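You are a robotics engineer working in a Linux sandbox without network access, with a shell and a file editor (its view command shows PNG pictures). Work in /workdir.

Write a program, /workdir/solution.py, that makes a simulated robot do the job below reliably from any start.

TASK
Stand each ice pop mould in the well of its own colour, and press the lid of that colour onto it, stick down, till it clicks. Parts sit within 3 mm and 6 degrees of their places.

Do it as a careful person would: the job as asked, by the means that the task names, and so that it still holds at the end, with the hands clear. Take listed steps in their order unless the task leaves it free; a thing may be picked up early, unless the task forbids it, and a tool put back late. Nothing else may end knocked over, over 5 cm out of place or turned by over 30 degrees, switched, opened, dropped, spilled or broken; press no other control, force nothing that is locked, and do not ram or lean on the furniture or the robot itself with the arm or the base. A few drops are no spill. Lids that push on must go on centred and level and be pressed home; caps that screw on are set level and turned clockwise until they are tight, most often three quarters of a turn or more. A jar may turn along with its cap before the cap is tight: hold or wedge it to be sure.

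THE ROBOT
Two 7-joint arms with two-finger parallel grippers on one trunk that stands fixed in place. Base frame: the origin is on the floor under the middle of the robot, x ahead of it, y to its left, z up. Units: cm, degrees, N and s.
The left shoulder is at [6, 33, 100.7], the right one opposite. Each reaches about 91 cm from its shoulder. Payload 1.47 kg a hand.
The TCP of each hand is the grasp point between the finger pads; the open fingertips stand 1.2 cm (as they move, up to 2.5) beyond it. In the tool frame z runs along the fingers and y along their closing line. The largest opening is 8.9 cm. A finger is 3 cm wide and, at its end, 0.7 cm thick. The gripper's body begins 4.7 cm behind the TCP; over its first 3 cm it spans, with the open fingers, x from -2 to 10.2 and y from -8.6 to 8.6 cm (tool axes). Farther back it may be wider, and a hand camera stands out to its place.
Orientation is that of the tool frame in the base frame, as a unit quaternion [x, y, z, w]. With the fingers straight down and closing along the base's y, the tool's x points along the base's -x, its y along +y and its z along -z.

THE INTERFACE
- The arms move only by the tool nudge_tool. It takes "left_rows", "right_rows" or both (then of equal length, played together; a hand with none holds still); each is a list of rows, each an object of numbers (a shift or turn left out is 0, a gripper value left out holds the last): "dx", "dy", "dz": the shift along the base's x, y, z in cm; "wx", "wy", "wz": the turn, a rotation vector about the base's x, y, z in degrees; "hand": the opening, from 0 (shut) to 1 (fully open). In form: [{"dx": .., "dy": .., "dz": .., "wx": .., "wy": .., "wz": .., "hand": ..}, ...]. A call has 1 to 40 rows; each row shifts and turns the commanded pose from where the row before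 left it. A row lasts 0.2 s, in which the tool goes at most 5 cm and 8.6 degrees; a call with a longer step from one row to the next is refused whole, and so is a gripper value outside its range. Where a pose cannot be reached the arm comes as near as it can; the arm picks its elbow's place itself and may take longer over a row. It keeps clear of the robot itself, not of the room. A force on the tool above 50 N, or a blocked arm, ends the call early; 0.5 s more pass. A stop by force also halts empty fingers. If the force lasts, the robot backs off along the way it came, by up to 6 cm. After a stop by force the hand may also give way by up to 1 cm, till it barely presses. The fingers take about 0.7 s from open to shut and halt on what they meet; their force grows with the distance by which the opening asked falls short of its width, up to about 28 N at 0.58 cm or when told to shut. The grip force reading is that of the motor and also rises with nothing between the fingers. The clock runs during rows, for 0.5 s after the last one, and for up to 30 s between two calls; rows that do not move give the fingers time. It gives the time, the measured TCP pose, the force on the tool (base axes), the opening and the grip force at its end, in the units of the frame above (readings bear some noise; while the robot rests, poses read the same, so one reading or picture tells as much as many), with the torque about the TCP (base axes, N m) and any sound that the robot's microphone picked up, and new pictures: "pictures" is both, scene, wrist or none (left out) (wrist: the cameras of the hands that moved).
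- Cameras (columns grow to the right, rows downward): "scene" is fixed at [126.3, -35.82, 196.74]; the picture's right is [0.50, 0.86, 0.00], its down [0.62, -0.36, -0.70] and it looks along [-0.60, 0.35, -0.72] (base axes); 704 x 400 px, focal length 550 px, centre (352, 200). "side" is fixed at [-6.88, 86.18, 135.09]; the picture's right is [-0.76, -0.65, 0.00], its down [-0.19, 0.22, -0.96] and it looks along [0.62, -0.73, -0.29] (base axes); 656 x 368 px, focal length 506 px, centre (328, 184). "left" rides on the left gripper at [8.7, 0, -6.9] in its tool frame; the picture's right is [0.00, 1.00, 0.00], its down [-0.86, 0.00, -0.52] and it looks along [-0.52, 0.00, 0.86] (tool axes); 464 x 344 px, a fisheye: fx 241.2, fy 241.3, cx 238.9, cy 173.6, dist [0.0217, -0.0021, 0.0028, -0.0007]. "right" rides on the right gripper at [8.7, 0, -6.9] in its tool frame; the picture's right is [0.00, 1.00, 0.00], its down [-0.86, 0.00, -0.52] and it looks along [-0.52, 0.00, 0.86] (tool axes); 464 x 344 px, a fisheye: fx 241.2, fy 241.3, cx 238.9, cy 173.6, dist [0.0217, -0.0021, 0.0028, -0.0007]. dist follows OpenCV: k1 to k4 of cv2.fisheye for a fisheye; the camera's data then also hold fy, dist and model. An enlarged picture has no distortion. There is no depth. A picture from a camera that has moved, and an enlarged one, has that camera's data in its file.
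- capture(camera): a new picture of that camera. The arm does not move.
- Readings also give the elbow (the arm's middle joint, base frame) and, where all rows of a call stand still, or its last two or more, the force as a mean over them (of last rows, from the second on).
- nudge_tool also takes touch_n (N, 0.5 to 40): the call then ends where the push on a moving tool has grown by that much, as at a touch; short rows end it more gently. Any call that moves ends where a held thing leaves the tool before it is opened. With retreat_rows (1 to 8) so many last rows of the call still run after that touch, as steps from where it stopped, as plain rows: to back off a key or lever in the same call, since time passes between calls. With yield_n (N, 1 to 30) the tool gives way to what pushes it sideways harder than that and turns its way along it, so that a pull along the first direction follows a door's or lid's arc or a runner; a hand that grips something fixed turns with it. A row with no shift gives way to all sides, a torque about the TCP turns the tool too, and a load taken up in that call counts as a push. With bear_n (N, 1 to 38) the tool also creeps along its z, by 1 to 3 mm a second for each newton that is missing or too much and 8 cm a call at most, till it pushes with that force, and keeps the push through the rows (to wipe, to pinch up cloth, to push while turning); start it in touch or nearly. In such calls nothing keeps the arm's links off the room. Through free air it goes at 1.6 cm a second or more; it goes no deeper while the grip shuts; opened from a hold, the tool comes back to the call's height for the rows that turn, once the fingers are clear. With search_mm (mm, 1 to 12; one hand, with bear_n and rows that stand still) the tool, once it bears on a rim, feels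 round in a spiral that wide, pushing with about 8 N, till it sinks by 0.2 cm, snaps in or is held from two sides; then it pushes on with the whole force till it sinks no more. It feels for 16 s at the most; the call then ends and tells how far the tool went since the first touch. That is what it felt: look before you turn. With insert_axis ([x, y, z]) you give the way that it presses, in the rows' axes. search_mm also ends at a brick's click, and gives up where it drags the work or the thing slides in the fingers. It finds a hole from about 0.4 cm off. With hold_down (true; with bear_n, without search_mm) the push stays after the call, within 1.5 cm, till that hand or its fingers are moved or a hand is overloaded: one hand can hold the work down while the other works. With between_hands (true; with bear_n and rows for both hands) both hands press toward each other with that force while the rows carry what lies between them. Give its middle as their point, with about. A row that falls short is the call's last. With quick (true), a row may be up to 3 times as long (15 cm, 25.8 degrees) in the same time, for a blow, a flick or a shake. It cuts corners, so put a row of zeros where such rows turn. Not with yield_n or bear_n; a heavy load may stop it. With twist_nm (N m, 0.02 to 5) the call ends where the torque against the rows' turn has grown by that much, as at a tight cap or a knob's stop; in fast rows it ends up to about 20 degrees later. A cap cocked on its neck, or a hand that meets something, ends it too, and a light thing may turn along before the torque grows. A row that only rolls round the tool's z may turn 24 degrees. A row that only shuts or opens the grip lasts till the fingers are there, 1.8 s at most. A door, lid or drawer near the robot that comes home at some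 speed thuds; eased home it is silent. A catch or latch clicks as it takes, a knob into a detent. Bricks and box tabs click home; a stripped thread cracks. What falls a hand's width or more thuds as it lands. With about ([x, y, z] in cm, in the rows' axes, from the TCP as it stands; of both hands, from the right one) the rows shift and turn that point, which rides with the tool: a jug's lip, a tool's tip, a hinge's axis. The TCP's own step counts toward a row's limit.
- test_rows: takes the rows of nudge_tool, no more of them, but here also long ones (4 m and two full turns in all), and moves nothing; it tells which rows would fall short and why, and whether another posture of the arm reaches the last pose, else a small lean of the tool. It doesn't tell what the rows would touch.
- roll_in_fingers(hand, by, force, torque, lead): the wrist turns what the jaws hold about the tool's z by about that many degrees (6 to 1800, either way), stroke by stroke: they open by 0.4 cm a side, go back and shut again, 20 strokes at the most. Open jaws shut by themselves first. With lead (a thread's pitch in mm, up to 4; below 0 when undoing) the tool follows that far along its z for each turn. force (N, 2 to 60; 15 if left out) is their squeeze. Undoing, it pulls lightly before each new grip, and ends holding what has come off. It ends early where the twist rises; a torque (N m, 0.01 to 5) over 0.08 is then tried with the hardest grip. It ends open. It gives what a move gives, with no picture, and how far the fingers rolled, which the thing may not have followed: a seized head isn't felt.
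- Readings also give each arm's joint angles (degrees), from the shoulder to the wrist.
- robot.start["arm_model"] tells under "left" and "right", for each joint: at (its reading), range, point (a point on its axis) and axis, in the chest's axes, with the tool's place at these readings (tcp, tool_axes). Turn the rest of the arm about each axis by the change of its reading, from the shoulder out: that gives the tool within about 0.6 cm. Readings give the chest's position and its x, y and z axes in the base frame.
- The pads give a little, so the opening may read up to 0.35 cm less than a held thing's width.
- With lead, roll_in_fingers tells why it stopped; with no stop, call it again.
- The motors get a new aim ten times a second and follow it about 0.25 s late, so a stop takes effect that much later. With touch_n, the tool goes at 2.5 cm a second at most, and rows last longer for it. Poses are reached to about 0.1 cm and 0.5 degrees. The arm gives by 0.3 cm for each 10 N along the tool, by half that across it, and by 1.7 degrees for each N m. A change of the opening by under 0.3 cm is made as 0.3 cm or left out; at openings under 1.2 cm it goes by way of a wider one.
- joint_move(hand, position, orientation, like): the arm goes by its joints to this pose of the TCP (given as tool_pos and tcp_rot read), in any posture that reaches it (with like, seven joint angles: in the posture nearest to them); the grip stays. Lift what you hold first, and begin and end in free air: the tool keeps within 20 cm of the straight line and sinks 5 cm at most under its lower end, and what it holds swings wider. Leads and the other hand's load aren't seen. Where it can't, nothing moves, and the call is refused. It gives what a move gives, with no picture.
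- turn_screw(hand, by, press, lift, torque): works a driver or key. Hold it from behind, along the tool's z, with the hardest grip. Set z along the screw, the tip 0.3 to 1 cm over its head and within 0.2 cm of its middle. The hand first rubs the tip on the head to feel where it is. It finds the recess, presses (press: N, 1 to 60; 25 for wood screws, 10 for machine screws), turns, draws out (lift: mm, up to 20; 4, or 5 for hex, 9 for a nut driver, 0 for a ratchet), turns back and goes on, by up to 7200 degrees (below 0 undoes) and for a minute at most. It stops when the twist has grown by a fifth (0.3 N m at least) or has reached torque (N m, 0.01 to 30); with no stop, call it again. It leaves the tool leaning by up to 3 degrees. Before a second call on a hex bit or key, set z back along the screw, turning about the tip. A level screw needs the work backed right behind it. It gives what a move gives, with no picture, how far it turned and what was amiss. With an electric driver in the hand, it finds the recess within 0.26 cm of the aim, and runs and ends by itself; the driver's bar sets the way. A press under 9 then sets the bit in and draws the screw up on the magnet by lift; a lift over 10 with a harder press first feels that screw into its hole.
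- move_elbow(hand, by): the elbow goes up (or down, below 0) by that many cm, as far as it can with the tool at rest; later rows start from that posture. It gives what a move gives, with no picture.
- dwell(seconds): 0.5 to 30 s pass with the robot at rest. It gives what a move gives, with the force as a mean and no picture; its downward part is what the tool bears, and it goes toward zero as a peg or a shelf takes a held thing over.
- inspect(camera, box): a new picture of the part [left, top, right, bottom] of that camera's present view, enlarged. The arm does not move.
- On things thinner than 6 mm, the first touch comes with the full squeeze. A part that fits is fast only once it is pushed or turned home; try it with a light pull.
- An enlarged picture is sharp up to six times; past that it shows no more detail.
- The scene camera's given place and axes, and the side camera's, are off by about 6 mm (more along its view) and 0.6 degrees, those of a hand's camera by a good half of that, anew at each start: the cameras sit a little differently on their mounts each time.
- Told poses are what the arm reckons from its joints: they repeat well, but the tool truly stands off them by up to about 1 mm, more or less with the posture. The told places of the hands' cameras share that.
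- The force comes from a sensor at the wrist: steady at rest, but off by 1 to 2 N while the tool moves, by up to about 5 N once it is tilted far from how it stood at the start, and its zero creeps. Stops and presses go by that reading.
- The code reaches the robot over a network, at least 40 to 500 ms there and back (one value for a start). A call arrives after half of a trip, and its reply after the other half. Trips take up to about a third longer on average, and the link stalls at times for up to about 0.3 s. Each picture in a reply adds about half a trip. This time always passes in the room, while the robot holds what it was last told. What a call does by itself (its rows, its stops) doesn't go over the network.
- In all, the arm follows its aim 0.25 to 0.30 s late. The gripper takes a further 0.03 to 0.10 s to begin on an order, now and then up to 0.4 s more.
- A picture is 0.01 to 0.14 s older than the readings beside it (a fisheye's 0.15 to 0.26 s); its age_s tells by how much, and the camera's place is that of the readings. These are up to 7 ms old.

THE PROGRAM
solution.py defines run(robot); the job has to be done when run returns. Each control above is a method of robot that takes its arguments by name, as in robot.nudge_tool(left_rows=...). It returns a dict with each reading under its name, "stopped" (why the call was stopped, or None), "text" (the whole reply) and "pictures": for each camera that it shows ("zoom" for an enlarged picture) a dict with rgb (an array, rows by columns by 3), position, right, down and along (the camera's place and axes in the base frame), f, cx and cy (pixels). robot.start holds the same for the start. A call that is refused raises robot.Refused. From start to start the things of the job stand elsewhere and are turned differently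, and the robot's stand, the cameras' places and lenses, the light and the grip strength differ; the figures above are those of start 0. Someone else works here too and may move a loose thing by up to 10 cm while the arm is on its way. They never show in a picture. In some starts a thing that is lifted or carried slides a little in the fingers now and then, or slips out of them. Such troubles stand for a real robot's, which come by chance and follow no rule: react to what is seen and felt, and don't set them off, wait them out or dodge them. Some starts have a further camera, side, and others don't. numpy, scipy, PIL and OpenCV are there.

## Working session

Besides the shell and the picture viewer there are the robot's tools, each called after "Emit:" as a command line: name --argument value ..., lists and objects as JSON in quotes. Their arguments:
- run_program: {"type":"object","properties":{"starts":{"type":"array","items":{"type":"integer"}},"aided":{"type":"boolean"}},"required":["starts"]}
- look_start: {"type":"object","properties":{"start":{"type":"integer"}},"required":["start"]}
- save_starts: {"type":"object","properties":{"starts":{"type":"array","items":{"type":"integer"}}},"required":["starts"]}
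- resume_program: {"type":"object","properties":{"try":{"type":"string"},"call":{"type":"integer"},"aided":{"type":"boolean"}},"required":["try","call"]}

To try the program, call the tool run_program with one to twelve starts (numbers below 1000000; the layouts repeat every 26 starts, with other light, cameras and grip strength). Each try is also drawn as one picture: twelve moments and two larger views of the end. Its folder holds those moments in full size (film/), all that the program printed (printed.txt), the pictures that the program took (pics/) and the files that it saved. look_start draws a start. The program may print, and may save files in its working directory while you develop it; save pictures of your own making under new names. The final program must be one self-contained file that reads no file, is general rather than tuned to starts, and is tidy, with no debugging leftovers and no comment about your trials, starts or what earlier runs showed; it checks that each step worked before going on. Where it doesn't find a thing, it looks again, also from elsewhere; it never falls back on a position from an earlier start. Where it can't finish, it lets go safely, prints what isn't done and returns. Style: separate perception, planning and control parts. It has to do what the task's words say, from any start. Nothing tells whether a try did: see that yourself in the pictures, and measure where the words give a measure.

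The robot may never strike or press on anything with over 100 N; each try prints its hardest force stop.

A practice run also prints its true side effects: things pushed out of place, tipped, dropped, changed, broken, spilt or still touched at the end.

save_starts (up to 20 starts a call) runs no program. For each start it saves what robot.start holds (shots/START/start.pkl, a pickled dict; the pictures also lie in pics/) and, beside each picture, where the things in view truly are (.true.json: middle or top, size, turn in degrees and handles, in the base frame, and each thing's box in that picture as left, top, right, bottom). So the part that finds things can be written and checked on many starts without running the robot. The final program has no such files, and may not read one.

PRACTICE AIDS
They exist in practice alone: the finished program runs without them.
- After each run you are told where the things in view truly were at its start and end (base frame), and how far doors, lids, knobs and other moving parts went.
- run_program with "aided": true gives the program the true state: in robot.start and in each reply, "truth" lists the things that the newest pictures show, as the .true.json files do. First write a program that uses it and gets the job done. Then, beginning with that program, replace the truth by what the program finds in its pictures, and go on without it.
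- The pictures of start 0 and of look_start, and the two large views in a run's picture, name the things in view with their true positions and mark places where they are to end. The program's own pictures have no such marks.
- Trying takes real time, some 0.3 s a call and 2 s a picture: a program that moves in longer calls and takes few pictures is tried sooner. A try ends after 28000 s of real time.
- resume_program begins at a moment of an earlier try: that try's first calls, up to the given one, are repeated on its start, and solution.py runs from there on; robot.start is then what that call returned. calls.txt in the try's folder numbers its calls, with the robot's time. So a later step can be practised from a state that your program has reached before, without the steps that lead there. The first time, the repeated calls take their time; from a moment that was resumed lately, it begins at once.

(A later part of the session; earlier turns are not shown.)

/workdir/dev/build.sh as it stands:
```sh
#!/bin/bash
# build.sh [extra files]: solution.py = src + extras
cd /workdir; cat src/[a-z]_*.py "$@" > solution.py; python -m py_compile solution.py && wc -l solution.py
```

```bash
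cd /workdir && cat src/e_arm.py src/f_room.py src/h_hand.py
```

```text
# =============================================================================
# Planning: the arms' kinematics
# =============================================================================

class Arm:
    """Kinematics of one arm, for many postures at a time."""
    STIFFNESS = np.array([1500, 1500, 1000, 1000, 1000, 800, 800])  # of the joints, N m a radian
    TOOL_GIVE = np.diag([0.015, 0.015, 0.03])                       # cm for each N, in the tool's axes

    def __init__(self, start, side):
        model = start["arm_model"][side]
        chest = shift(*start["chest position"])
        chest[:3, :3] = np.array(start["chest axes"]).T
        self.rest, self.limits = np.array(model["at"]), np.array(model["range"])
        self.points, self.axes = apply(chest, model["point"]), unit(np.array(model["axis"]) @ chest[:3, :3].T)
        self.tool = shift(*apply(chest, model["tcp"]))
        self.tool[:3, :3] = Rotation.from_matrix(chest[:3, :3] @ np.array(model["tool_axes"]).T).as_matrix()
        self.shoulder = self.points[0]
        posture = np.array([-22.0, -12, 0, 88, 0, 100, 0])
        self.parked = self.forward(posture)[0][0], posture

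    def may_reach(self, pose):
        return np.linalg.norm(pose[:3, 3] - 25 * pose[:3, 2] - self.shoulder) < 74

    def forward(self, joints):
        """Tool poses of the postures, and a point on each joint's axis and its direction."""
        joints = np.atleast_2d(joints)
        poses, points, axes = np.tile(np.eye(4), (len(joints), 1, 1)), [], []
        for point, axis, angles in zip(self.points, self.axes, np.radians(joints - self.rest).T):
            points.append(poses[:, :3, :3] @ point + poses[:, :3, 3])
            axes.append(poses[:, :3, :3] @ axis)
            cross, angles = np.cross(np.eye(3), axis), angles[:, None, None]
            link = np.tile(np.eye(4), (len(joints), 1, 1))
            link[:, :3, :3] += np.sin(angles) * cross + (1 - np.cos(angles)) * (cross @ cross)
            link[:, :3, 3] = point - link[:, :3, :3] @ point
            poses = poses @ link
        return poses @ self.tool, np.stack(points, 1), np.stack(axes, 1)

    def give(self, joints):
        """The step (cm, degrees) by which the tool gives way, as a matrix on the force."""
        (tool,), (points,), (axes,) = self.forward(joints)
        levers = np.cross(axes, tool[:3, 3] - points)
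        bends = levers / 100 / self.STIFFNESS[:, None]
        return np.r_[levers.T @ bends + tool[:3, :3] @ self.TOOL_GIVE @ tool[:3, :3].T, np.degrees(axes.T @ bends)]

    def sweep(self, start, end):
        """Tool poses on the joints' way from one posture to another."""
        count = int(np.abs((end - start) * [1, 1, 1, 1, 0.5, 0.5, 0.2]).max() / 1.5) + 2
        return self.forward(np.linspace(start, end, count))[0]

    def solve(self, poses, leeway=0.0):
        """Postures with the elbow straight up that reach the poses, and their strain."""
        poses = np.reshape(poses, (-1, 4, 4))
        wrist = poses[:, :3, 3] - 25 * poses[:, :3, 2] - self.shoulder
        joints = np.tile([0.0, 15, 0, 80, 0, 80, 0], (len(poses), 1))
        joints[:, 0] = np.degrees(np.arctan2(wrist[:, 1], wrist[:, 0])) * np.sign(self.axes[0, 2])
        for tries in range(28):
            tools, points, axes = self.forward(joints)
            twist = Rotation.from_matrix(poses[:, :3, :3] @ tools[:, :3, :3].transpose(0, 2, 1)).as_rotvec()
            roll = (twist * axes[:, 6]).sum(1)
            error = np.c_[(poses[:, :3, 3] - tools[:, :3, 3]) / 30, twist]
            jacobian = np.concatenate([np.cross(axes, tools[:, None, :3, 3] - points) / 30, axes], 2)
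            jacobian[:, 2] = 0
            normal = jacobian.transpose(0, 2, 1) @ jacobian + 1e-3 * np.eye(6)
            step = (jacobian @ np.linalg.solve(normal, error[..., None]))[..., 0]
            step *= np.minimum(1, 0.35 / np.maximum(np.abs(step[:, :6]).max(1, keepdims=True), 1e-9))
            step[np.abs(roll) > 0.8] = np.eye(7)[6] * roll[np.abs(roll) > 0.8, None]
            joints += np.degrees(step)
            joints[:, 3] = np.clip(joints[:, 3], 30, 175)
            if ((np.abs(step).max(1) < 1e-4) | (joints[:, 3] == 30) & (tries > 12)).all():
                break
        joints[:, 6] = wrapped(joints[:, 6])
        return joints, np.where(np.linalg.norm(error, axis=1) < 2e-3, self.strain(joints, leeway), np.inf)

    def strain(self, joints, leeway):
        """0 for an easy posture; more near a limit, the other shoulder, a stretched elbow or a straight wrist."""
        to_limit = np.minimum(joints - self.limits[:, 0], self.limits[:, 1] - joints).min(1)
        slack = np.stack([(to_limit - 10) / 30, (joints[:, 3] - 42) / 25, (joints[:, 5] - 15) / 25,
                          (135 - np.abs(joints[:, 4])) / 30, (joints[:, 1] + 50) / 30, (68 - joints[:, 0]) / 15])
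        return np.where(slack.min(0) < -leeway, np.inf, (np.maximum(1 - slack, 0) ** 2).sum(0))


# =============================================================================
# Planning: keeping clear
# =============================================================================

def surface_points(solids, spacing=0.5):
    """Points spread over the solids' surfaces."""
    points = []
    for solid in solids:
        lower, upper = (np.r_[ring, ring[:1]] for ring in (solid.lower, solid.upper))
        around = np.r_[0, np.cumsum(np.linalg.norm(np.diff(upper, axis=0), axis=1))]
        marks = np.arange(0, around[-1], spacing)
        lower, upper = (np.stack([np.interp(marks, around, axis) for axis in ring.T], 1) for ring in (lower, upper))
        shares = np.linspace(0, 1, int((upper[0, 2] - lower[0, 2]) / spacing) + 2)
        points += [lower + share * (upper - lower) for share in shares]
        points += [(ring + ring.mean(0)) / 2 for ring in (lower, upper)]
    return np.concatenate(points)


SURFACES = {kind: surface_points(solids) for kind, solids in SHAPES.items()}
BOUNDS = {kind: np.array([(solid.corners.min(0), solid.corners.max(0)) for solid in solids])
          for kind, solids in SHAPES.items()}
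PLATE_SURFACE = surface_points([PLATE])
BOX_CORNERS = np.array(list(itertools.product((0, 1), repeat=3)))


def corners_of(boxes):
    return boxes[:, BOX_CORNERS, [0, 1, 2]].reshape(-1, 3)


def hand_points(tool, opening):
    """Points spread over a hand's surface."""
    points = []
    for low, high in hand_boxes(opening):
        grid = np.stack(np.meshgrid(*[np.linspace(a, b, int((b - a) / 1.2) + 2) for a, b in zip(low, high)]), -1)
        points.append(grid[((grid == low) | (grid == high)).any(-1)])
    return apply(tool, np.concatenate(points))


def distance_to_points(boxes, pose, points, limit=3.0):
    """Least distance of the posed boxes from the points (below zero: they overlap), up to the limit."""
    local = (points - pose[:3, 3]) @ pose[:3, :3]
    local = local[((local > boxes[:, 0].min(0) - limit) & (local < boxes[:, 1].max(0) + limit)).all(1), None]
    return np.maximum(boxes[:, 0] - local, local - boxes[:, 1]).max(2).min(initial=limit)


class Obstacles:
    """The table, the known parts and the unknown things that stand beyond them."""
    CLUTTER_HEIGHT = 11.5

    def __init__(self, scene, but=(), extra=np.zeros((0, 3))):
        self.table = scene.table
        self.far_edge = 0.0 if scene.zone is None else scene.zone[:, 0, 0].max() + 2.0
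        points = [apply(piece.pose, SURFACES[piece.kind]) for piece in scene.pieces(but)]
        if scene.rack is not None and ("rack", None) not in but:
            points.append(apply(scene.rack, PLATE_SURFACE))
        self.points = np.concatenate(points + [extra])

    def ceiling(self, pose):
        """The height above which nothing stands near the pose."""
        near = np.linalg.norm(self.points[:, :2] - pose[:2, 3], axis=1) < 14
        return self.points[near & (self.points[:, 2] < self.table + 15), 2].max(initial=self.table + 10)

    def hand_clearance(self, tools, opening):
        boxes = hand_boxes(opening)
        lowest = (np.array(tools)[:, 2] @ np.c_[corners_of(boxes), np.ones(8 * len(boxes))].T).min()
        return min([lowest - self.table] + [distance_to_points(boxes, tool, self.points) for tool in tools])

    def load_clearance(self, tools, load):
        return min(distance_to_points(BOUNDS[load.kind], tool @ load.pose, self.points) for tool in tools)

    def intrusion(self, tools, opening, load=None):
        """How far the hand or its load reaches in among the unknown things."""
        corners = corners_of(hand_boxes(opening))
        corners = corners if load is None else np.r_[corners, load.corners()]
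        points = np.concatenate([apply(tool, corners) for tool in tools])
        return max(np.minimum(points[:, 0] - self.far_edge, 2 * (self.table + self.CLUTTER_HEIGHT - points[:, 2])).max(), 0)

    def passage(self, tools, opening, load=None):
        """Least clearance of a hand and its load that pass through free air."""
        clearance = self.hand_clearance(tools, opening)
        if load is not None:
            lowest = min(load.moved(tool).corners()[:, 2].min() for tool in tools)
            clearance = min(clearance, self.load_clearance(tools, load), lowest - self.table)
        return clearance

    def headroom(self, tools, opening, load=None):
        """The same, with regard to the unknown things as well."""
        return self.passage(tools, opening, load) - self.intrusion(tools, opening, load)


# =============================================================================
# Control: one hand
# =============================================================================

class Setback(Exception):
    """A step did not work out; the job plans anew and goes on from there."""


class Missing(Setback):
    """A thing isn't where it was, so the table has to be looked over even with a part in the hand."""


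class Hand:
    """Moves one hand and keeps track of its pose and of what it holds."""

    def __init__(self, robot, side):
        self.robot, self.side = robot, side
        self.arm = Arm(robot.start, side)
        self.lens = View(robot.start["pictures"][side])
        self.mount = None     # correction of the camera's told pose, once it is calibrated
        self.load = None      # the held piece, in the tool's frame
        self.held_width = 0.0
        self.way_out = []     # poses by which the hand leaves its present work
        self.clicked = False  # whether a click was heard since the fingers last shut
        self.read(robot.start)
        self.pose = self.measured

    def read(self, reply):
        self.joints, self.force, self.torque, self.opening, position, rotation = (
            np.array(reply[f"{self.side}_{name}"], float)[()]
            for name in ("joint angles", "wrist_force", "wrist_torque", "opening", "tool_pos", "tcp_rot"))
        self.measured = shift(*position)
        self.measured[:3, :3] = Rotation.from_quat(rotation).as_matrix()
        self.settled = False

    def carried(self):
        """The held piece in the base frame, as a list."""
        return [] if self.load is None else [self.load.moved(self.pose)]

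    # ---- moving ----

    def command(self, target, control, **arguments):
        """Call a control that is to end at the target pose; returns whether it was stopped early."""
        reply = control(**arguments)
        self.read(reply)
        self.pose = self.measured if reply["stopped"] else target
        self.clicked |= bool(re.search("heard:.*(snap|click)", reply["text"]))
        if self.load is not None and self.opening < 0.45 * self.held_width:
            lost, self.load, self.pose = self.load, None, self.measured
            raise Setback(f"the {lost.colour} {lost.kind} slipped out of the {self.side} hand")
        return bool(reply["stopped"])

    def glide(self, poses, pace=2.5, opening=None, **options):
        """Go straight from pose to pose at that many cm a row, and set the fingers on the way."""
        rows = []
        for start, end in zip([self.pose] + poses, poses):
            step = step_between(start, end)
            count = int(max(np.linalg.norm(step[:3]) / pace, np.linalg.norm(step[3:]) / 5)) + 1
            rows += [dict(zip(("dx", "dy", "dz", "wx", "wy", "wz"), map(float, step / count)))] * count
        if opening is not None:
            rows[0] = dict(rows[0], hand=float(min(opening / FULL_OPENING, 1.0)))
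        return any(self.command(poses[-1], self.robot.nudge_tool, **{f"{self.side}_rows": rows[k:k + 40]}, **options)
                   for k in range(0, len(rows), 40))

    def expect(self, target):
        distance, angle = gap_between(self.measured, target)
        if distance > 0.8 or angle > 3:
            self.pose = self.measured
            raise Setback(f"the {self.side} hand stopped {distance:.1f} cm and {angle:.0f} degrees short")

    def move(self, poses, opening=None):
        self.glide(poses, opening=opening)
        self.expect(poses[-1])

    def travel(self, stops):
        """Go by the joints from stop to stop."""
        for pose, posture in stops:
            try:
                self.command(pose, self.robot.joint_move, hand=self.side, position=pose[:3, 3].tolist(),
                             orientation=Rotation.from_matrix(pose[:3, :3]).as_quat().tolist(), like=posture.tolist())
            except self.robot.Refused:
                self.glide(list(self.arm.sweep(self.joints, posture)[1:-1]) + [pose], pace=4.0)
            self.expect(pose)

    def back_out(self):
        way, self.way_out = self.way_out, []
        if way:
            self.move(way)

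    # ---- touching ----

    def glide_true(self, target, pace, **options):
        """Go to the target, making up first for what the arm stands off its aim."""
        aim, self.pose = self.pose, self.measured
        return self.glide([aim, target], pace, **options)

    def feel(self, target):
        """Go straight toward the target till something is in the way; returns how much of the way is left."""
        for _ in range(3):
            start = self.pose
            if not self.glide_true(target, 0.5, touch_n=3.0):
                self.expect(target)
                return 0.0
            left = gap_between(self.pose, target)[0]
            if left < 0.9 or gap_between(start, self.pose)[0] < 0.25:
                break
        return left

    def set_on(self, target, push):
        """Go to the target and so much further that the tool would push on it with that force."""
        self.glide_true(stepped(target, self.arm.give(self.joints) @ push), 0.4)

    def contact(self, point, zero):
        """Where, seen from the point, the load is pushed; `zero` is the force and torque without a push."""
        force, torque = self.force - zero[0], 100 * (self.torque - zero[1])
        return np.cross(force, torque - np.cross(point - self.measured[:3, 3], force)) / (force @ force + 1)

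    def press_till_click(self, axis, zero):
        """Push along the axis, harder step by step and never sideways, then ease off."""
        for push in (15, 25, 34, 42):
            step = self.arm.give(self.joints) @ (push * axis + self.force - zero[0])
            if self.glide([stepped(self.pose, step)], 0.5) or self.clicked:
                break
        self.glide([self.measured], 1.0)

    # ---- the fingers ----

    def set_fingers(self, opening):
        rows = [{"hand": float(min(opening / FULL_OPENING, 1.0))}]
        self.command(self.pose, self.robot.nudge_tool, **{f"{self.side}_rows": rows})

    def open(self, opening):
        self.load = None
        if abs(self.opening - min(opening, FULL_OPENING)) > 0.3:
            self.set_fingers(opening)

    def grip(self, load, width):
        """Shut the fingers on the load; they open again if they don't meet its width."""
        self.set_fingers(0.0)
        if not max(width - 0.5, 0.5 * width) < self.opening < width + 0.45:
            met = self.opening
            self.open(width + PICK_PLAY)
            raise Setback(f"the fingers shut to {met:.1f} cm on the {load.colour} {load.kind}")
        self.load, self.held_width, self.clicked = load, self.opening, False

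    # ---- the camera ----

    def look(self, points=None, screens=()):
        """A view from the hand's camera: all of it, or enlarged around the points."""
        if not self.settled:
            time.sleep(0.4)
            self.settled = True
        mount = np.eye(4) if self.mount is None else self.mount
        if points is None:
            picture = self.robot.capture(camera=self.side)["pictures"][self.side]
        else:
            pixels = self.lens.project(points, self.pose @ CAMERA @ mount)
            half = np.clip(0.55 * np.ptp(pixels, axis=0).max() + 14, 40, self.lens.size.min() // 2 - 1)
            middle = np.clip((pixels.min(0) + pixels.max(0)) / 2, half, self.lens.size - half)
            corner, size = (middle - half).astype(int), int(2 * half)
            box = [*corner.tolist(), *(corner + size).tolist()]
            picture = self.robot.inspect(camera=self.side, box=box)["pictures"]["zoom"]
        self.pose = camera_pose(picture) @ inverse(CAMERA)
        return View(picture, mount, hand_screens(self.pose, self.opening) + list(screens))
```

```bash
cd /workdir && cat src/g_plan.py
```

```text
# =============================================================================
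# Planning: grasps and the ways of the hands
# =============================================================================

Grasp = namedtuple("Grasp", "cost pose width")  # the tool's pose in the part's frame
# A hand comes to the gate, where it looks, goes on to `above` and straight down to the work.
# From the height `near` over the work on it may touch something.
Visit = namedtuple("Visit", "cost posture gate above work near")
Handover = namedtuple("Handover", "cost posture gate taker_posture taker_gate grasp")
Fetch = namedtuple("Fetch", "cost hand grasp visit")
Drag = namedtuple("Drag", "hand grasp visit way")
Step = namedtuple("Step", "part plan relay")  # with `relay` the part's way has a stop on the table

PICK_PLAY, RELEASE_PLAY = 2.0, 0.55  # by how much the fingers are wider than the part
HANDOVER_BACK = 7.0                  # how far off the part the taker waits and looks, and the giver draws back
EXPOSURE_COST = 0.2                  # for each cm that a load is carried too near the table's edge
DRAG_POINTS = {"mould": 4.2, "lid": 1.4}  # where along its z a fallen part bears a finger without rocking


def grasp_family(cost, widths, tilts, height, depth=None):
    """Grasps across a part's sides and ends (widths), the tool tilted from the part's z.

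    `height(reach)` is the TCP's place along z, given how far the fingertips reach along it.
    With `depth` the fingertips end that far beyond the part's axis, for a part that lies.
    """
    for spin, tilt in itertools.product(range(0, 360, 90), {sign * tilt for tilt in tilts for sign in (1, -1)}):
        across_ends = spin % 180 > 0
        sine, cosine = np.sin(np.radians(tilt)), np.cos(np.radians(tilt))
        if widths[across_ends] is None or tilt == -180:
            continue
        offset = 0.0 if depth is None else np.sign(sine) * (depth - 2.45 * abs(sine) - 1.5 * abs(cosine))
        pose = turn(z=spin) @ shift(offset, 0, height(2.45 * abs(cosine) + 1.5 * abs(sine))) @ turn(y=tilt)
        yield Grasp(cost + 0.5 * across_ends + (2 * sine ** 2 if depth is None else 0.0), pose, widths[across_ends])


LEANS = np.array([0, 15, 28, 40])
# The grasps that suit the rack: a mould by its open end, a lid by its handle.
SEAT_GRASPS = {"mould": [*grasp_family(0.0, (2.76, 4.56), 180 - LEANS, lambda reach: MOULD_HEIGHT - 0.2)],
               "lid": [*grasp_family(0.0, (HANDLE_WIDTH, None), LEANS, lambda reach: CAP_BACK - 0.2 - reach),
                       *grasp_family(0.8, (None, 3.79), LEANS, lambda reach: CAP_BACK - 0.2 - reach)]}
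# Those, the grasps by the other end, and the grasps for a part that has fallen over.
GRASPS = {
    "mould": [*SEAT_GRASPS["mould"],
              *grasp_family(1.0, (2.3, 4.1), LEANS, lambda reach: 0.4),
              *grasp_family(0.5, (None, 4.25), (70, 90, 110), lambda reach: 3.2, depth=0.9),
              *grasp_family(1.0, (2.42, None), (70, 90, 110), lambda reach: 3.2, depth=1.7),
              *grasp_family(5.0, (2.7, 4.45), (135, 125), lambda reach: 7.3, depth=1.0)],
    "lid": [*SEAT_GRASPS["lid"],
            *grasp_family(0.0, (STICK_WIDTH, None), 180 - LEANS, lambda reach: LID_HEIGHT - 1.05),
            *grasp_family(1.0, (3.48, 5.27), (70, 90, 110), lambda reach: CAP_LIP - 0.3, depth=1.3),
            *grasp_family(1.0, (STICK_WIDTH, 1.38), (70, 100, 130), lambda reach: LID_HEIGHT - 1.6, depth=1.4),
            *grasp_family(2.0, (None, 1.38), (75,), lambda reach: LID_HEIGHT - 2.6, depth=0.7)],
}


def is_first(grasp):
    """True for one of each two grasps that differ only by half a turn of the part."""
    return grasp.pose[:2, 1].sum() > 0


def cheapest(plans):
    return min((plan for plan in plans if plan is not None), key=lambda plan: plan.cost, default=None)


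def between(start, end, spacing=1.5):
    """Poses along the straight line from one pose to another."""
    step = step_between(start, end)
    return [stepped(start, share * step) for share in np.linspace(0, 1, int(np.linalg.norm(step[:3]) / spacing) + 2)]


class RimSearch:
    """Guesses where a mould's mouth lies, from where its lid met the rim. Spots are in the lid's axes."""
    SPOTS = np.mgrid[-0.75:0.76:0.03, -0.75:0.76:0.03].transpose(1, 2, 0)

    def __init__(self):
        distance = np.linalg.norm(self.SPOTS, axis=2)
        self.odds = np.exp(-0.5 * (distance / 0.13) ** 2) + 0.04 * np.exp(-0.5 * (distance / 0.3) ** 2)
        self.aim, self.strays = np.zeros(2), [np.zeros(2)]

    def missed(self, spot, contact):
        """Aim anew after the lid stayed up at the spot; it has to go toward the side on which it touched."""
        offsets = self.SPOTS - spot
        self.odds *= 1 - 0.85 * np.exp(-(np.linalg.norm(offsets, axis=2) / 0.09) ** 4)
        self.odds *= np.exp(5 / (3 + len(self.strays)) * unit(offsets) @ unit(contact / [2.5, 1.0]))
        self.strays.append(spot - self.aim)
        likeliest = self.SPOTS.reshape(-1, 2)[cv2.GaussianBlur(self.odds, (0, 0), 1.3).argmax()]
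        self.aim = likeliest - np.mean(self.strays, 0)


def load_of(part, grasp):
    """The part as the grasp holds it, in the tool's frame."""
    return Piece(*part, inverse(grasp.pose))


class Planner:
    """Chooses hands, grasps and ways. It reads the hands' state, and moves nothing."""

    def __init__(self, scene, hands):
        self.scene, self.hands = scene, hands
        self.unlucky = []  # tool poses of steps that went wrong

    def blame(self, plan):
        visit = getattr(plan, "visit", plan)
        self.unlucky += [visit.gate, visit.work] if isinstance(visit, Visit) else [plan.gate]

    def doubts(self, tools):
        """The extra cost of tool poses that are much like unlucky ones; the third time they are given up."""
        count = sum(np.linalg.norm((tools - pose) * [10, 10, 10, 1], axis=(1, 2)) < 4 for pose in self.unlucky)
        return np.where(count < 3, 2.0 * count, np.inf)

    def other(self, hand):
        return self.hands[1 - self.hands.index(hand)]

    # ---- through free air ----

    def route(self, hand, pose, posture):
        """A clear way for the arm's joints to take the hand to the pose, as a list of (pose, posture), or None."""
        other = self.other(hand)
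        extra = [hand_points(other.pose, other.opening)] + [apply(piece.pose, SURFACES[piece.kind])
                                                            for piece in other.carried()]
        obstacles = Obstacles(self.scene, extra=np.concatenate(extra))
        best, least = None, np.inf
        for stops in self.detours(hand, pose, posture):
            corners = [hand.joints] + [stop[1] for stop in stops]
            legs = [hand.arm.sweep(start, end) for start, end in zip(corners, corners[1:])]
            if any(leg[:, 2, 3].min() < min(leg[0, 2, 3], leg[-1, 2, 3]) - 4.5 for leg in legs):
                continue
            tools = np.concatenate(legs)
            clearance = obstacles.headroom(tools, hand.opening, hand.load)
            exposure = np.zeros(1) if hand.load is None else self.scene.exposure(tools, hand.load)
            cost = 10 * max(1.4 - clearance, 0) + max(exposure.max() - exposure[[0, -1]].max() - 2, 0)
            if clearance > 0.5 and cost < least:
                best, least = stops, cost
            if least == 0:
                break
        return best

    @staticmethod
    def detours(hand, pose, posture):
        """Lists of stops that end at the pose: the direct way, then by stops higher up, then by stops nearer as well."""
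        yield [(pose, posture)]
        for pull in (0, 5):
            vias = np.array([hand.pose, hand.arm.forward((hand.joints + posture) / 2)[0][0], pose])
            vias[1, :3, 3] = (hand.pose[:3, 3] + pose[:3, 3]) / 2
            vias[:, :2, 3] += pull * unit(hand.arm.shoulder[:2] - vias[:, :2, 3])
            vias[:, 2, 3] += 6
            first, middle, last = ([stop] if strain < np.inf else [] for *stop, strain in zip(vias, *hand.arm.solve(vias)))
            for stops in filter(None, (middle, first, last, first + last, first + middle + last)):
                yield stops + [(pose, posture)]
        yield first + [hand.arm.parked] + last + [(pose, posture)]

    def viewpoints(self, hand, eyes, target):
        """Ways (cost, pose, posture) to look at the target from one of the eyes, the easiest first."""
        poses = []
        for eye in eyes:
            along = unit(np.subtract(target, eye))
            right = unit(np.cross(along, [1, 0, 0]))
            camera = shift(*eye)
            camera[:3, :3] = np.c_[right, np.cross(along, right), along]
            poses += [camera @ turn(z=roll) @ inverse(CAMERA) for roll in range(0, 360, 30)]
        postures, strains = hand.arm.solve(poses)
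        costs = strains + np.abs(postures - hand.joints).max(1) / 300
        obstacles = Obstacles(self.scene)
        return [(costs[k], poses[k], postures[k]) for k in np.argsort(costs) if np.isfinite(costs[k])
                and obstacles.headroom([poses[k] @ shift(z=2)], hand.opening, hand.load) > 2
                and (hand.load is None or self.scene.exposure(poses[k], hand.load) < 8)]

    def calibration_stops(self, hand, count=5):
        """Stops from which the camera sees the rack, turned as differently as can be."""
        middle = self.scene.rack[:3, 3]
        eyes = [middle + [x, y, 31] for x in (-22, -11, 0, 9) for y in (-22, -11, 0, 11, 22)]
        options = self.viewpoints(hand, eyes, middle)
        options = [option for option in options if option[0] < options[0][0] + 1.0]
        chosen = options[:1]
        while 0 < len(chosen) < count:
            chosen.append(max(options, key=lambda option: min(
                np.linalg.norm((option[1] @ CAMERA - taken[1] @ CAMERA)[:3, :3] * [1, 0, 3]) for taken in chosen)))
        return [option[1:] for option in sorted(chosen, key=lambda option: option[2][6])]

    # ---- down to the work ----

    def visit(self, hand, works, load, opening, around, socket=0.0, sight=None):
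        """The best visit to one of the tool poses, with the load one way and open fingers the other.

        The load comes straight down from above the height `socket`. `sight` is a piece that
        the camera should see from the gate.
        """
        ways, nears, fingers = [], [], corners_of(hand_boxes(opening))
        for work in works:
            if work[2, 2] > -0.5 or not hand.arm.may_reach(work):
                continue
            part, tips = load.moved(work).corners()[:, 2], apply(work, fingers)[:, 2].min()
            free = max(part.max() - tips, socket - part.min()) + 1.0
            full = max(around.ceiling(work) + 2.0 - min(part.min(), tips), free)
            inward, safe = unit(hand.arm.shoulder[:2] - work[:2, 3]), self.scene.to_safety(load.moved(work).middle())
            pulls = [6 * inward, 11 * inward] + [safe] * int(np.linalg.norm(safe) > 2)
            for pull, rise in [((0, 0), full), *itertools.product(pulls, (free, (free + full) / 2, full))]:
                ways.append((shift(*pull, full) @ work, shift(z=rise) @ work, work))
                nears.append(free)
        if not ways:
            return None
        postures, strains = hand.arm.solve(ways)
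        postures, ways = postures.reshape(-1, 3, 7), np.array(ways)
        costs = (strains.reshape(-1, 3) @ [0.4, 0.4, 0.7] + np.abs(postures[:, 0] - hand.joints).max(1) / 600
                 + 0.03 * np.linalg.norm(ways[:, 0, :3, 3] - ways[:, 1, :3, 3], axis=1)
                 + self.scene.exposure(ways[:, 0], load) * EXPOSURE_COST + self.doubts(ways[:, 0]) + self.doubts(ways[:, 2]))
        costs[np.abs(postures - postures[:, :1]).max((1, 2)) > 70] = np.inf
        best = None
        for k in np.argsort(costs):
            if costs[k] >= (np.inf if best is None else best.cost):
                break
            gate, above, work = ways[k]
            down, across = between(above, work), between(gate, above)
            brush = 0.0 if socket else 1.2  # a part on the table may lie against another
            tight = min(around.hand_clearance(down, opening), around.load_clearance(down, load) + brush)
            wide = around.passage(across, opening, load)
            if tight > (-0.15 if socket else 0.15) and wide > 0.7:
                cost = (costs[k] + 0.6 * max(1.0 - tight, 0) + 0.5 * max(1.8 - wide, 0)
                        + 0.3 * around.intrusion(ways[k], opening, load))
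                if sight is not None:
                    cost += 3 * self.unseen(sight, gate, opening, load if socket else None)
                best = cheapest([best, Visit(cost, postures[k, 0], gate, above, work, nears[k])])
        return best

    def unseen(self, piece, tool, opening, load):
        """The share of the piece's rim that the camera can't see from the tool pose."""
        rim, camera = apply(piece.pose, piece.solids[0].upper), tool @ CAMERA
        pieces = self.scene.pieces(but=[piece.part]) + ([] if load is None else [load.moved(tool)])
        covered = hidden(rim, camera[:3, 3], hand_screens(tool, opening) + solids_of(pieces), 0.2)
        return (covered | (unit(rim - camera[:3, 3]) @ camera[:3, 2] < 0.8)).mean()

    def seat_visit(self, hand, load, width):
        """A visit that brings the load to its place."""
        seat = self.scene.seat(load.part)
        works = [seat.pose @ turn(z=spin) @ inverse(load.pose) for spin in (0, 180)]
        around = Obstacles(self.scene, but=[load.part, ("well", load.colour), ("mould", load.colour), ("rack", None)])
        if load.kind == "mould":
            return self.visit(hand, works, load, width + RELEASE_PLAY, around, self.scene.table + WELL_HEIGHT)
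        mould = self.scene.seat(("mould", load.colour))
        return self.visit(hand, works, load, width + RELEASE_PLAY, around, mould.corners()[:, 2].max(), mould)

    def free_spots(self, part, room):
        """Places on the table with that much room around them, those safe and handy for both arms first."""
        outline = self.scene.zone[:, 0]
        grid = np.mgrid[outline[:, 0].min():outline[:, 0].max():2, outline[:, 1].min():outline[:, 1].max():2]
        points, spots = Obstacles(self.scene, but=[part]).points[:, :2], []
        grid = grid.reshape(2, -1).T
        costs = np.hypot(grid[:, 0], np.abs(grid[:, 1]) + 30) + 1.5 * np.linalg.norm(self.scene.to_safety(grid), axis=1)
        for spot in grid[np.argsort(costs)]:
            if (self.scene.within_zone(spot) > room / 2 and np.linalg.norm(points - spot, axis=1).min() > room
                    and all(np.linalg.norm(spot - taken) > 5 for taken in spots)):
                spots.append(spot)
        return spots

    def rest_visits(self, hand, load, width):
        """Visits that put the load down on a free spot, standing if it can be."""
        around = Obstacles(self.scene, but=[load.part])
        for rest, room in zip(RESTS[load.kind], (4.5, 6.5, 6.5)):
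            for spot in self.free_spots(load.part, room)[:4]:
                bases = [shift(*spot, self.scene.table) @ turn(z=angle) @ rest for angle in range(0, 360, 30)]
                visits = [self.visit(hand, [base @ turn(z=spin) @ inverse(load.pose) for spin in (0, 180)],
                                     load, width + PICK_PLAY, around) for base in bases]
                yield from sorted(filter(None, visits), key=lambda visit: visit.cost)[:4]

    def release_visit(self, hand):
        """A visit on which the hand is rid of its load, however that sits in the fingers, or None."""
        load, opening = hand.load, hand.opening + PICK_PLAY
        height = self.scene.table + max(load.corners()[:, 2].max(), finger_reach(hand.opening) + 0.5)
        visits = (self.visit(hand, [shift(*spot, height) @ turn(z=angle) @ turn(y=180) for angle in range(0, 360, 30)],
                             load, opening, Obstacles(self.scene))
                  for room in (7.0, 5.0, 3.0) for spot in self.free_spots(load.part, room))
        return next(filter(None, itertools.chain(self.rest_visits(hand, load, hand.opening), visits)), None)

    def way_from_edge(self, hand):
        """Poses that keep a mould just picked up low till it is clear of the table's edge, or None."""
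        if hand.load.kind != "mould" or self.scene.exposure(hand.pose, hand.load) < 2:
            return None
        around, piece, low = Obstacles(self.scene), hand.carried()[0], shift(z=1.8) @ hand.pose
        spots = [spot for spot in self.free_spots(piece.part, 4.5) if not self.scene.to_safety(spot).any()]
        for way in sorted((spot - piece.middle()[:2] for spot in spots), key=np.linalg.norm):
            clear = shift(*way) @ low
            high = shift(z=around.ceiling(clear) + 0.2 - piece.corners()[:, 2].min()) @ clear
            tools = between(low, clear) + between(clear, high)
            if around.headroom(tools, hand.opening, hand.load) > 1.2 and np.isfinite(hand.arm.solve(tools[::3])[1]).all():
                return [low, clear, high]
        return None

    # ---- from hand to hand ----

    def handover(self, giver, load, width, grasp):
        """Where the giver should hold the part for the other hand to take it with the grasp."""
        taker, opening = self.other(giver), grasp.width + PICK_PLAY
        give, back = inverse(load.pose), shift(z=-HANDOVER_BACK)
        giver_points = np.concatenate([hand_points(tool, width + PICK_PLAY) for tool in (give, give @ back)])
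        takes = [take for take in (grasp.pose, turn(z=180) @ grasp.pose)
                 if min(distance_to_points(hand_boxes(opening), take, giver_points),
                        distance_to_points(hand_boxes(opening), take @ back, giver_points) - 1.0) > 0.6]
        if not takes:
            return None
        front = self.scene.zone[:, 0, 0].min()
        axis = 90 * np.sign(grasp.pose[2, 2] * taker.arm.shoulder[1])  # the taker's end points its way
        offers = np.array([shift(ahead, 0, self.scene.table + rise) @ turn(z=swing) @ turn(x=axis + tip) @ turn(z=roll)
                           for ahead, rise in ((front + 10, 22), (front + 10, 26), (front + 3, 23))
                           for swing in (-25, 0, 25) for tip in (-25, 0, 25) for roll in range(0, 360, 45)])

        def ways(hand, tool):
            """For each offer the tool's poses at the part and off it, their postures and the strain."""
            poses = np.stack([offers @ tool, offers @ tool @ back], 1)
            postures, strains = hand.arm.solve(poses)
            return poses, postures.reshape(-1, 2, 7), strains.reshape(-1, 2).max(1)

        gives, postures, strains = ways(giver, give)
        obstacles, best = Obstacles(self.scene, but=[load.part]), None
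        for take in takes:
            poses, waits, taker_strains = ways(taker, take)
            turns = np.abs(postures[:, 0] - giver.joints).sum(1) + np.abs(waits[:, 1] - taker.arm.parked[1]).sum(1)
            costs = (strains + taker_strains + turns / 900 + self.doubts(gives[:, 0])
                     + 0.08 * (offers[:, 2, 3] - offers[:, 2, 3].min()) + self.scene.exposure(gives[:, 0], load) * EXPOSURE_COST)
            for k in np.argsort(costs):
                if costs[k] >= (np.inf if best is None else best.cost):
                    break
                if min(obstacles.headroom(gives[k], width + PICK_PLAY, load), obstacles.headroom(poses[k], opening)) > 2.5:
                    best = Handover(costs[k], postures[k, 0], gives[k, 0], waits[k, 1], poses[k, 1], grasp._replace(pose=take))
        return best

    # ---- whole ways of a part ----

    def seat_grasps(self, hand, part):
        """The grasps with which the hand could seat the part, each with the whole cost, best first."""
        visits = [(grasp, self.seat_visit(hand, load_of(part, grasp), grasp.width))
                  for grasp in filter(is_first, SEAT_GRASPS[part[0]])]
        return sorted((grasp._replace(cost=grasp.cost + visit.cost) for grasp, visit in visits if visit),
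                      key=lambda grasp: grasp.cost)

    def onward(self, hand, load, width, relays, takers):
        """The next step for a held part on a way with that many stops on the table, or None.

        `takers` holds for each hand its grasps for seating the part.
        """
        if relays:
            return next((visit for visit in self.rest_visits(hand, load, width)
                         if self.fetch(load.moved(visit.work), relays - 1, takers, tries=1)), None)
        plan = self.seat_visit(hand, load, width)
        for grasp in takers[self.other(hand)][:4]:
            if plan is None:
                plan = self.handover(hand, load, width, grasp)
                plan = plan and plan._replace(cost=plan.cost + grasp.cost)
        return plan

    def pass_on(self, hand, relays, takers):
        """A handover after which the held part has a way with that many stops on the table, or None."""
        for grasp in GRASPS[hand.load.kind]:
            if abs(grasp.pose[2, 2]) > 0.99 and is_first(grasp):
                plan = self.handover(hand, hand.load, hand.opening, grasp)
                if plan and self.onward(self.other(hand), load_of(hand.load.part, plan.grasp), grasp.width, relays, takers):
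                    return plan
        return None

    def fetch(self, piece, relays, takers, tries):
        """The best of so many picks that get the piece on a way with that many stops, or None."""
        around = Obstacles(self.scene, but=[piece.part])
        picks = []
        for hand, grasp in itertools.product(self.hands, GRASPS[piece.kind]):
            if relays or any(takers.values()):
                visit = self.visit(hand, [piece.pose @ grasp.pose], load_of(piece.part, grasp),
                                   grasp.width + PICK_PLAY, around, sight=piece)
                picks += [Fetch(grasp.cost + visit.cost, hand, grasp, visit)] if visit else []
        plans = []
        for pick in sorted(picks, key=lambda pick: pick.cost):
            step = self.onward(pick.hand, load_of(piece.part, pick.grasp), pick.grasp.width, relays, takers)
            plans += [pick._replace(cost=pick.cost + step.cost)] if step else []
            if len(plans) == tries:
                break
        return cheapest(plans)

    def make_room(self, part):
        """A step that draws a fallen part, with shut fingertips on its back, to where it has room; or None."""
        piece = self.scene.loose[part]
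        if abs(piece.pose[2, 2]) > 0.9:
            return None
        around, surface = Obstacles(self.scene, but=[piece.part]), apply(piece.pose, SURFACES[piece.kind])
        x, y, _ = apply(piece.pose, [0, 0, DRAG_POINTS[piece.kind]])
        back = shift(x, y, surface[np.linalg.norm(surface[:, :2] - [x, y], axis=1) < 1.2, 2].max())
        touches = []
        for hand, spin, lean in itertools.product(self.hands, range(0, 360, 30), (0, 20, -20)):
            work = back @ turn(z=spin) @ turn(y=180 + lean) @ shift(-1.5 * np.sign(lean), 0, -finger_reach(0.0))
            grasp = Grasp(abs(lean) / 40, inverse(piece.pose) @ work, 0.0)
            visit = self.visit(hand, [work], load_of(piece.part, grasp), 0.0, around, sight=piece)
            touches += [Fetch(grasp.cost + visit.cost, hand, grasp, visit)] if visit else []
        touches.sort(key=lambda touch: touch.cost)
        for room in (10.0, 8.0, 6.5):
            ways = [spot - piece.middle()[:2] for spot in self.free_spots(piece.part, room)]
            for way, (_, hand, grasp, visit) in itertools.product(sorted(ways, key=np.linalg.norm), touches[:8]):
                tools, load = between(visit.work, shift(*way) @ visit.work), load_of(piece.part, grasp)
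                if (3 < np.linalg.norm(way) < 25 and around.hand_clearance(tools, 0.0) > 0.15
                        and around.load_clearance(tools, load) > min(around.load_clearance(tools[:1], load), 0) - 0.3
                        and np.isfinite(hand.arm.solve([tools[-1], shift(z=8) @ tools[-1]])[1]).all()):
                    return Step(part, Drag(hand, grasp, visit, way), True)
        return None

    def next_step(self, parts):
        """The next step for the first of the parts that needs the fewest stops; None if none has a way."""
        holder = next((hand for hand in self.hands if hand.load is not None), None)
        for relays, part in itertools.product(range(3), parts):
            takers = {hand: self.seat_grasps(hand, part) for hand in self.hands}
            if holder is None:
                plan = self.fetch(self.scene.loose[part], relays, takers, tries=1 if relays else 8)
            else:
                plan = (self.onward(holder, holder.load, holder.opening, relays, takers)
                        or self.pass_on(holder, relays, takers))
            if plan is not None:
                return Step(part, plan, relays > 0)
        return None
```

```bash
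cd /workdir && cat src/i_job.py
```

```text
# =============================================================================
# Control: the job
# =============================================================================

class Job:
    # The effort that the job may take, one part, and one hold of a part; a step counts 1 and a setback 4.
    JOB_EFFORT, EFFORT, HOLD_EFFORT = 200, 64, 16
    PROBES = 12  # how often a lid is set on its mould's rim before the hand looks again
    NUDGES = ((0, 0), (0.3, 0), (-0.3, 0), (0, 0.25), (0, -0.25), (0.6, 0), (-0.6, 0))  # along and across the pads
    # Where the camera looks over the table from (x, y), and where it looks again if need be.
    LOOKOUTS = (((50, 34), (50, 16), (50, -2), (50, -18), (48, -34)),
                ((62, 42), (38, 45), (62, 18), (62, -18), (38, -48), (62, -45)))

    def __init__(self, robot):
        self.hands = [Hand(robot, side) for side in HANDS]
        self.refused = robot.Refused
        self.scene = Scene()
        self.planner = Planner(self.scene, self.hands)
        self.efforts = Counter()
        self.effort_at_pick = 0

    @property
    def holder(self):
        return next((hand for hand in self.hands if hand.load is not None), None)

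    # ---- moving ----

    def travel(self, hand, pose, posture):
        if max(gap_between(hand.pose, pose)) < 0.8:
            return
        stops = self.planner.route(hand, pose, posture)
        if stops is None and hand.pose[2, 3] < self.scene.table + 20:
            hand.move([shift(z=self.scene.table + 22 - hand.pose[2, 3]) @ hand.pose])
            stops = self.planner.route(hand, pose, posture)
        if stops is None:
            raise Setback(f"the {hand.side} hand has no clear way")
        hand.travel(stops)

    def park(self, hand):
        self.travel(hand, *hand.arm.parked)

    def go_alone(self, hand, pose, posture):
        self.park(self.planner.other(hand))
        self.travel(hand, pose, posture)

    # ---- looking ----

    def look_around(self, lookouts):
        views, table = [], self.scene.table
        for x, y in lookouts:
            hand = self.holder or self.hands[y < 0]
            eyes = [(x, y, table + 38), (x - 8, y, table + 36)] + [(x + 5, 0.6 * y, table + 38)] * (hand is self.holder)
            options = self.planner.viewpoints(hand, eyes, (max(x, 58), y, table))
            if options:
                self.go_alone(hand, *options[0][1:])
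                views.append((hand, hand.look(screens=solids_of(hand.carried()))))
        return views

    def calibrate(self, hand):
        views = []
        for stop in self.planner.calibration_stops(hand):
            self.go_alone(hand, *stop)
            views.append(hand.look(self.scene.rack_corners()))
        if len(views) < 3:
            raise Setback(f"the {hand.side} camera can't get a view of the rack")
        rough = Search(views).polish(WELLS, self.scene.rack, np.diag([0.4, 0.4, 0.3, 0, 0, 2])[[0, 1, 2, 5]])
        mount, rack, share = calibrate(views, rough, [])
        if share < FAINT:
            raise Setback(f"the {hand.side} camera's views of the rack don't agree")
        hand.mount, self.scene.rack = mount, rack

    def survey(self, thorough):
        """Find the rack and all parts; the cameras are calibrated on the rack the first time."""
        views, missing = [], None
        for lookouts in [sum(self.LOOKOUTS, ())] if thorough else self.LOOKOUTS:
            views += self.look_around(lookouts)
            if not self.scene.find_rack([view for _, view in views]):
                continue
            for hand in self.hands[::-1]:
                if hand.mount is None:
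                    self.calibrate(hand)
            for hand, view in views:
                view.pose = view.told @ hand.mount
            wanted = [part for part in self.undone() if self.holder is None or part != self.holder.load.part]
            missing = self.scene.find_parts([view for _, view in views], wanted)
            if not missing:
                break
        if missing is None:
            raise Missing("the rack is not to be seen")
        if self.scene.zone is None:
            self.scene.mark_zone()

    def check_surroundings(self, hand):
        for kind, colour in self.scene.gone(hand.look(screens=solids_of(hand.carried()))):
            self.scene.forget((kind, colour))
            raise Missing(f"the {colour} {kind} is no longer where it was")

    def check_load(self, holder, viewer):
        """Measure with the viewer's camera how the held part sits in the holder's fingers."""
        screens = [] if viewer is holder else hand_screens(holder.pose, holder.opening)
        guess, others = holder.load, self.scene.pieces()
        for widen in (False, True):
            if widen:
                guess = find_load(viewer.look(screens=screens), holder.pose, guess, others)
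            view = viewer.look(guess.moved(holder.pose).corners(), screens)
            load = measure_load(view, holder.pose, guess, others)
            if load is not None:
                holder.load = load
                return
        raise Setback(f"the {guess.colour} {guess.kind} isn't seen in the fingers as it should be")

    def check_seated(self, hand, part):
        """The measured pose of a part that should be in its place."""
        piece = self.scene.seat(part)
        outline = piece.corners() if part[0] == "lid" else apply(piece.pose, piece.solids[0].upper)
        pose = self.scene.measure_seated(hand.look(outline), part, hand.carried())
        if pose is None:
            if part[0] == "mould":  # a lid that has clicked can't have come off
                self.scene.forget(part)
            raise Missing(f"the {part[1]} {part[0]} isn't seen in its place")
        return pose

    def check_place(self, hand, part):
        """Measure the pose at which the part will first touch its place."""
        if part[0] == "lid":
            return self.check_seated(hand, ("mould", part[1])) @ shift(z=MOULD_HEIGHT + LID_TOUCH) @ turn(x=180)
        if not self.scene.measure_rack(hand.look(self.scene.rack_corners()), hand.carried()):
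            raise Missing("the rack isn't seen where it was")
        return self.scene.seat(part).pose

    # ---- to the work and back ----

    def arrive(self, hand, visit):
        self.go_alone(hand, visit.gate, visit.posture)
        self.check_surroundings(hand)
        if hand.load is not None:
            self.check_load(hand, hand)

    @staticmethod
    def approach(hand, visit, work, opening=None):
        """Go to just over the corrected work pose; returns False if that needs a new plan."""
        distance, angle = gap_between(visit.work, work)
        above = shift(*visit.above[:3, 3] - visit.work[:3, 3]) @ work
        if distance > 1.2 or angle > 12 or not np.isfinite(hand.arm.solve([above, work], leeway=0.2)[1]).all():
            return False
        way_in = [] if hand.way_out else [above, above]
        hand.way_out = [above, visit.gate] if gap_between(above, visit.gate)[0] > 2 else [above]
        hand.move(way_in + [shift(z=visit.near) @ work], opening)
        return True

    def bring(self, hand, visit, goal):
        """Bring the load to just over the goal. Returns the tool's pose for the goal, or None for a new plan."""
        work = goal @ inverse(hand.load.pose)
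        if not self.approach(hand, visit, work):
            return None
        view = hand.look(hand.carried()[0].corners())
        return None if has_slid(view, hand.pose, hand.load, self.scene.pieces()) else work

    @staticmethod
    def take(hand, work, part, grasp):
        hand.open(grasp.width + PICK_PLAY)
        if hand.feel(work) > 0.3:
            raise Setback(f"the fingers met something on their way to the {part[1]} {part[0]}")
        hand.grip(load_of(part, grasp), grasp.width)

    @staticmethod
    def lower(hand, work, beyond):
        """Lower the load to the work pose, or till it touches up to so far beyond it."""
        height = hand.feel(shift(z=-beyond) @ work) - beyond
        if height > 0.6:
            raise Setback(f"the {hand.load.colour} {hand.load.kind} met something {height:.1f} cm too high")

    def stand_in(self, hand, work):
        """Lower the mould into its well; where it meets the well's rim, try a little to the sides."""
        across = np.r_[unit(work[:2, 1]), 0]
        along, rim = np.cross(across, [0, 0, 1]), WELL_HEIGHT - PLATE_HEIGHT
        for x, y in self.NUDGES:
            spot = shift(*x * along + y * across) @ work
            if x or y:
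                hand.glide([shift(z=0.7) @ hand.pose, shift(z=rim + 0.5) @ spot], 1.5)
            height = hand.feel(shift(z=-0.5) @ spot) - 0.5
            if height < 0.6:
                return
            if abs(height - rim) > 0.9:
                break
        raise Setback(f"the {hand.load.colour} mould met something {height:.1f} cm too high")

    def press_on(self, hand, work):
        """Set the lid on lightly here and there till it drops over its mould's rim, then press it home."""
        lid, depth = work @ hand.load.pose, CAP_LIP - LID_TOUCH
        axis, lift = lid[:3, 2], shift(*-2.2 * depth * lid[:3, 2])
        self.lower(hand, lift @ work, 0.0)
        zero, search, spot = (hand.force, hand.torque), RimSearch(), work
        hand.clicked, on_rim = False, 0.4 * depth  # a lid that stays higher than this is on the rim
        for _ in range(self.PROBES):
            hand.set_on(spot, 6 * axis)
            lip = apply(hand.measured @ hand.load.pose, [0, 0, CAP_LIP])
            place = apply(inverse(lid), lip)
            height = CAP_LIP - place[2]
            if hand.clicked or height < on_rim:
                hand.press_till_click(axis, zero)
                break
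            if height > on_rim + 1.2 * depth:  # the earlier, lower spots were not on the rim
                search = RimSearch()
            on_rim = max(on_rim, height - 0.6 * depth)
            search.missed(place[:2], hand.contact(lip, zero) @ lid[:3, :2])
            last, spot = spot, shift(*lid[:3, :2] @ search.aim) @ work
            hand.glide([lift @ last, lift @ spot], 1.5)
        if not hand.clicked:
            raise Setback(f"the {hand.load.colour} lid didn't click")

    # ---- the steps ----

    def reach_for(self, part, hand, grasp, visit, opening):
        """Go to just over the loose part. Returns the tool's pose for the grasp, or None for a new plan."""
        self.arrive(hand, visit)
        if hand.opening < opening - 1.0:  # narrower fingers might hide the part
            hand.open(opening)
        if not self.scene.measure_loose(hand.look(self.scene.loose[part].corners()), part):
            raise Missing(f"the {part[1]} {part[0]} isn't seen where it was")
        work = self.scene.loose[part].pose @ grasp.pose
        return work if self.approach(hand, visit, work, opening) else None

    def pick(self, part, hand, grasp, visit):
        work = self.reach_for(part, hand, grasp, visit, grasp.width + PICK_PLAY)
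        if work is not None:
            self.take(hand, work, part, grasp)
            self.scene.forget(part)
            self.effort_at_pick = self.efforts[part]
            hand.way_out = self.planner.way_from_edge(hand) or hand.way_out
            hand.back_out()

    def drag(self, part, hand, grasp, visit, way):
        work = self.reach_for(part, hand, grasp, visit, 0.0)
        if work is not None:
            hand.open(0.0)
            if not 0 < hand.feel(shift(z=-0.7) @ work) < 1.5:
                raise Setback(f"the fingertips didn't come down on the {part[1]} {part[0]}")
            hand.set_on(hand.measured, np.array([0, 0, -5.0]))
            hand.way_out = [shift(*way, 8) @ work]
            hand.glide([shift(*way) @ hand.pose], 0.8)
            self.scene.loose[part] = self.scene.loose[part].moved(shift(*way))
            hand.back_out()
            self.check_surroundings(hand)

    def pass_over(self, plan):
        giver, grasp = self.holder, plan.grasp
        taker = self.planner.other(giver)
        self.go_alone(giver, plan.gate, plan.posture)
        self.travel(taker, plan.taker_gate, plan.taker_posture)
        self.check_load(giver, taker)
        work = giver.carried()[0].pose @ grasp.pose
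        distance, angle = gap_between(work @ shift(z=-HANDOVER_BACK), plan.taker_gate)
        if distance > 3 or angle > 12:
            return
        taker.way_out = [work @ shift(z=-HANDOVER_BACK)]
        taker.move([work @ shift(z=-4.2)], grasp.width + PICK_PLAY)
        self.take(taker, work, giver.load.part, grasp)
        taker.way_out, giver.way_out = [], [giver.pose @ shift(z=-HANDOVER_BACK)]
        giver.open(giver.opening + PICK_PLAY)
        giver.back_out()
        self.park(giver)

    def leave(self, hand):
        """Let go of the load on the table."""
        piece = hand.load.moved(hand.measured)
        self.scene.loose[piece.part] = piece
        hand.open(hand.opening + PICK_PLAY)
        hand.back_out()

    def put_down(self, visit):
        hand = self.holder
        goal = visit.work @ hand.load.pose
        self.arrive(hand, visit)
        work = self.bring(hand, visit, goal)
        if work is not None:
            self.lower(hand, work, 0.3)
            self.leave(hand)

    def release(self, hand):
        """Be rid of the load on a free spot, going by touch alone."""
        visit = self.planner.release_visit(hand)
        if visit is None:
            raise Setback("there is no free spot on the table")
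        self.go_alone(hand, visit.gate, visit.posture)
        self.approach(hand, visit, visit.work)
        hand.feel(shift(z=-0.5) @ visit.work)
        self.leave(hand)

    def seat(self, visit):
        hand, scene = self.holder, self.scene
        part = hand.load.part
        within = inverse(scene.seat(part).pose) @ visit.work @ hand.load.pose  # one way round or the other
        self.arrive(hand, visit)
        work = self.bring(hand, visit, self.check_place(hand, part) @ within)
        if work is None:
            return
        if part[0] == "mould":
            self.stand_in(hand, work)
        else:
            self.press_on(hand, work)
        hand.open(hand.opening + RELEASE_PLAY)
        scene.seated.add(part)
        self.planner.unlucky.clear()
        hand.back_out()
        self.check_seated(hand, part)

    def advance(self, part, plan, relay):
        try:
            if plan is None:
                self.release(self.holder)
            elif isinstance(plan, Fetch):
                self.pick(part, plan.hand, plan.grasp, plan.visit)
            elif isinstance(plan, Drag):
                self.drag(part, *plan)
            elif isinstance(plan, Handover):
                self.pass_over(plan)
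            elif relay:
                self.put_down(plan)
            else:
                self.seat(plan)
        except Setback:
            if plan is not None and part not in self.scene.seated:
                self.planner.blame(plan)
            raise

    # ---- the whole job ----

    def undone(self):
        return [part for part in PARTS if part not in self.scene.seated]

    def ready(self, part):
        return self.efforts[part] < self.EFFORT and (part[0] == "mould" or ("mould", part[1]) in self.scene.seated)

    def turn(self, part):
        """Moulds go before lids, and a part that gives trouble waits for the others."""
        return self.efforts[part] // 5 + 1.5 * (part[0] == "lid")

    def next_step(self):
        """The next step, or None. A step without a plan puts the held part away."""
        if self.holder is not None:
            part = self.holder.load.part
            hopeful = self.ready(part) and self.efforts[part] < self.effort_at_pick + self.HOLD_EFFORT
            return hopeful and self.planner.next_step([part]) or Step(part, None, True)
        parts = [part for part in self.undone() if part in self.scene.loose and self.ready(part)]
        parts.sort(key=lambda part: (self.turn(part), self.scene.exposure(np.eye(4), self.scene.loose[part])))
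        steps = (self.planner.next_step(list(group)) for _, group in itertools.groupby(parts, self.turn))
        return next(filter(None, itertools.chain(steps, map(self.planner.make_room, parts))), None)

    def run(self):
        """Work till all is done or nothing more can be; returns the parts that are not in place."""
        setbacks, known, stuck = 0, False, 0
        while self.undone() and stuck < 2 and sum(self.efforts.values()) < self.JOB_EFFORT:
            step, undone = None, len(self.undone())
            try:
                for hand in self.hands:
                    hand.back_out()
                if not known:
                    self.survey(thorough=stuck > 0 or setbacks > 2)
                step = self.next_step()
                known, stuck = step is not None, 0 if step else stuck + 1
                if step is None:
                    self.planner.unlucky.clear()
                else:
                    self.efforts[step.part] += 1
                    self.advance(*step)
            except (Setback, self.refused) as setback:
                print(f"Setback: {setback}.")
                self.efforts[step and step.part] += 4
                setbacks += 1
                known = known and self.holder is not None and not isinstance(setback, Missing)
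            if len(self.undone()) < undone:
                setbacks = 0
        for hand in self.hands:
            with contextlib.suppress(Setback, self.refused):
                hand.back_out()
                if hand.load is not None:
                    self.release(hand)
                self.park(hand)
        return self.undone()


def run(robot):
    undone = Job(robot).run()
    print("Not done: " + ", ".join(f"{colour} {kind}" for kind, colour in undone) if undone else "All done.")
```

```bash
cd /workdir && dev/build.sh dev/hook.py
```

```text
2139 solution.py
```

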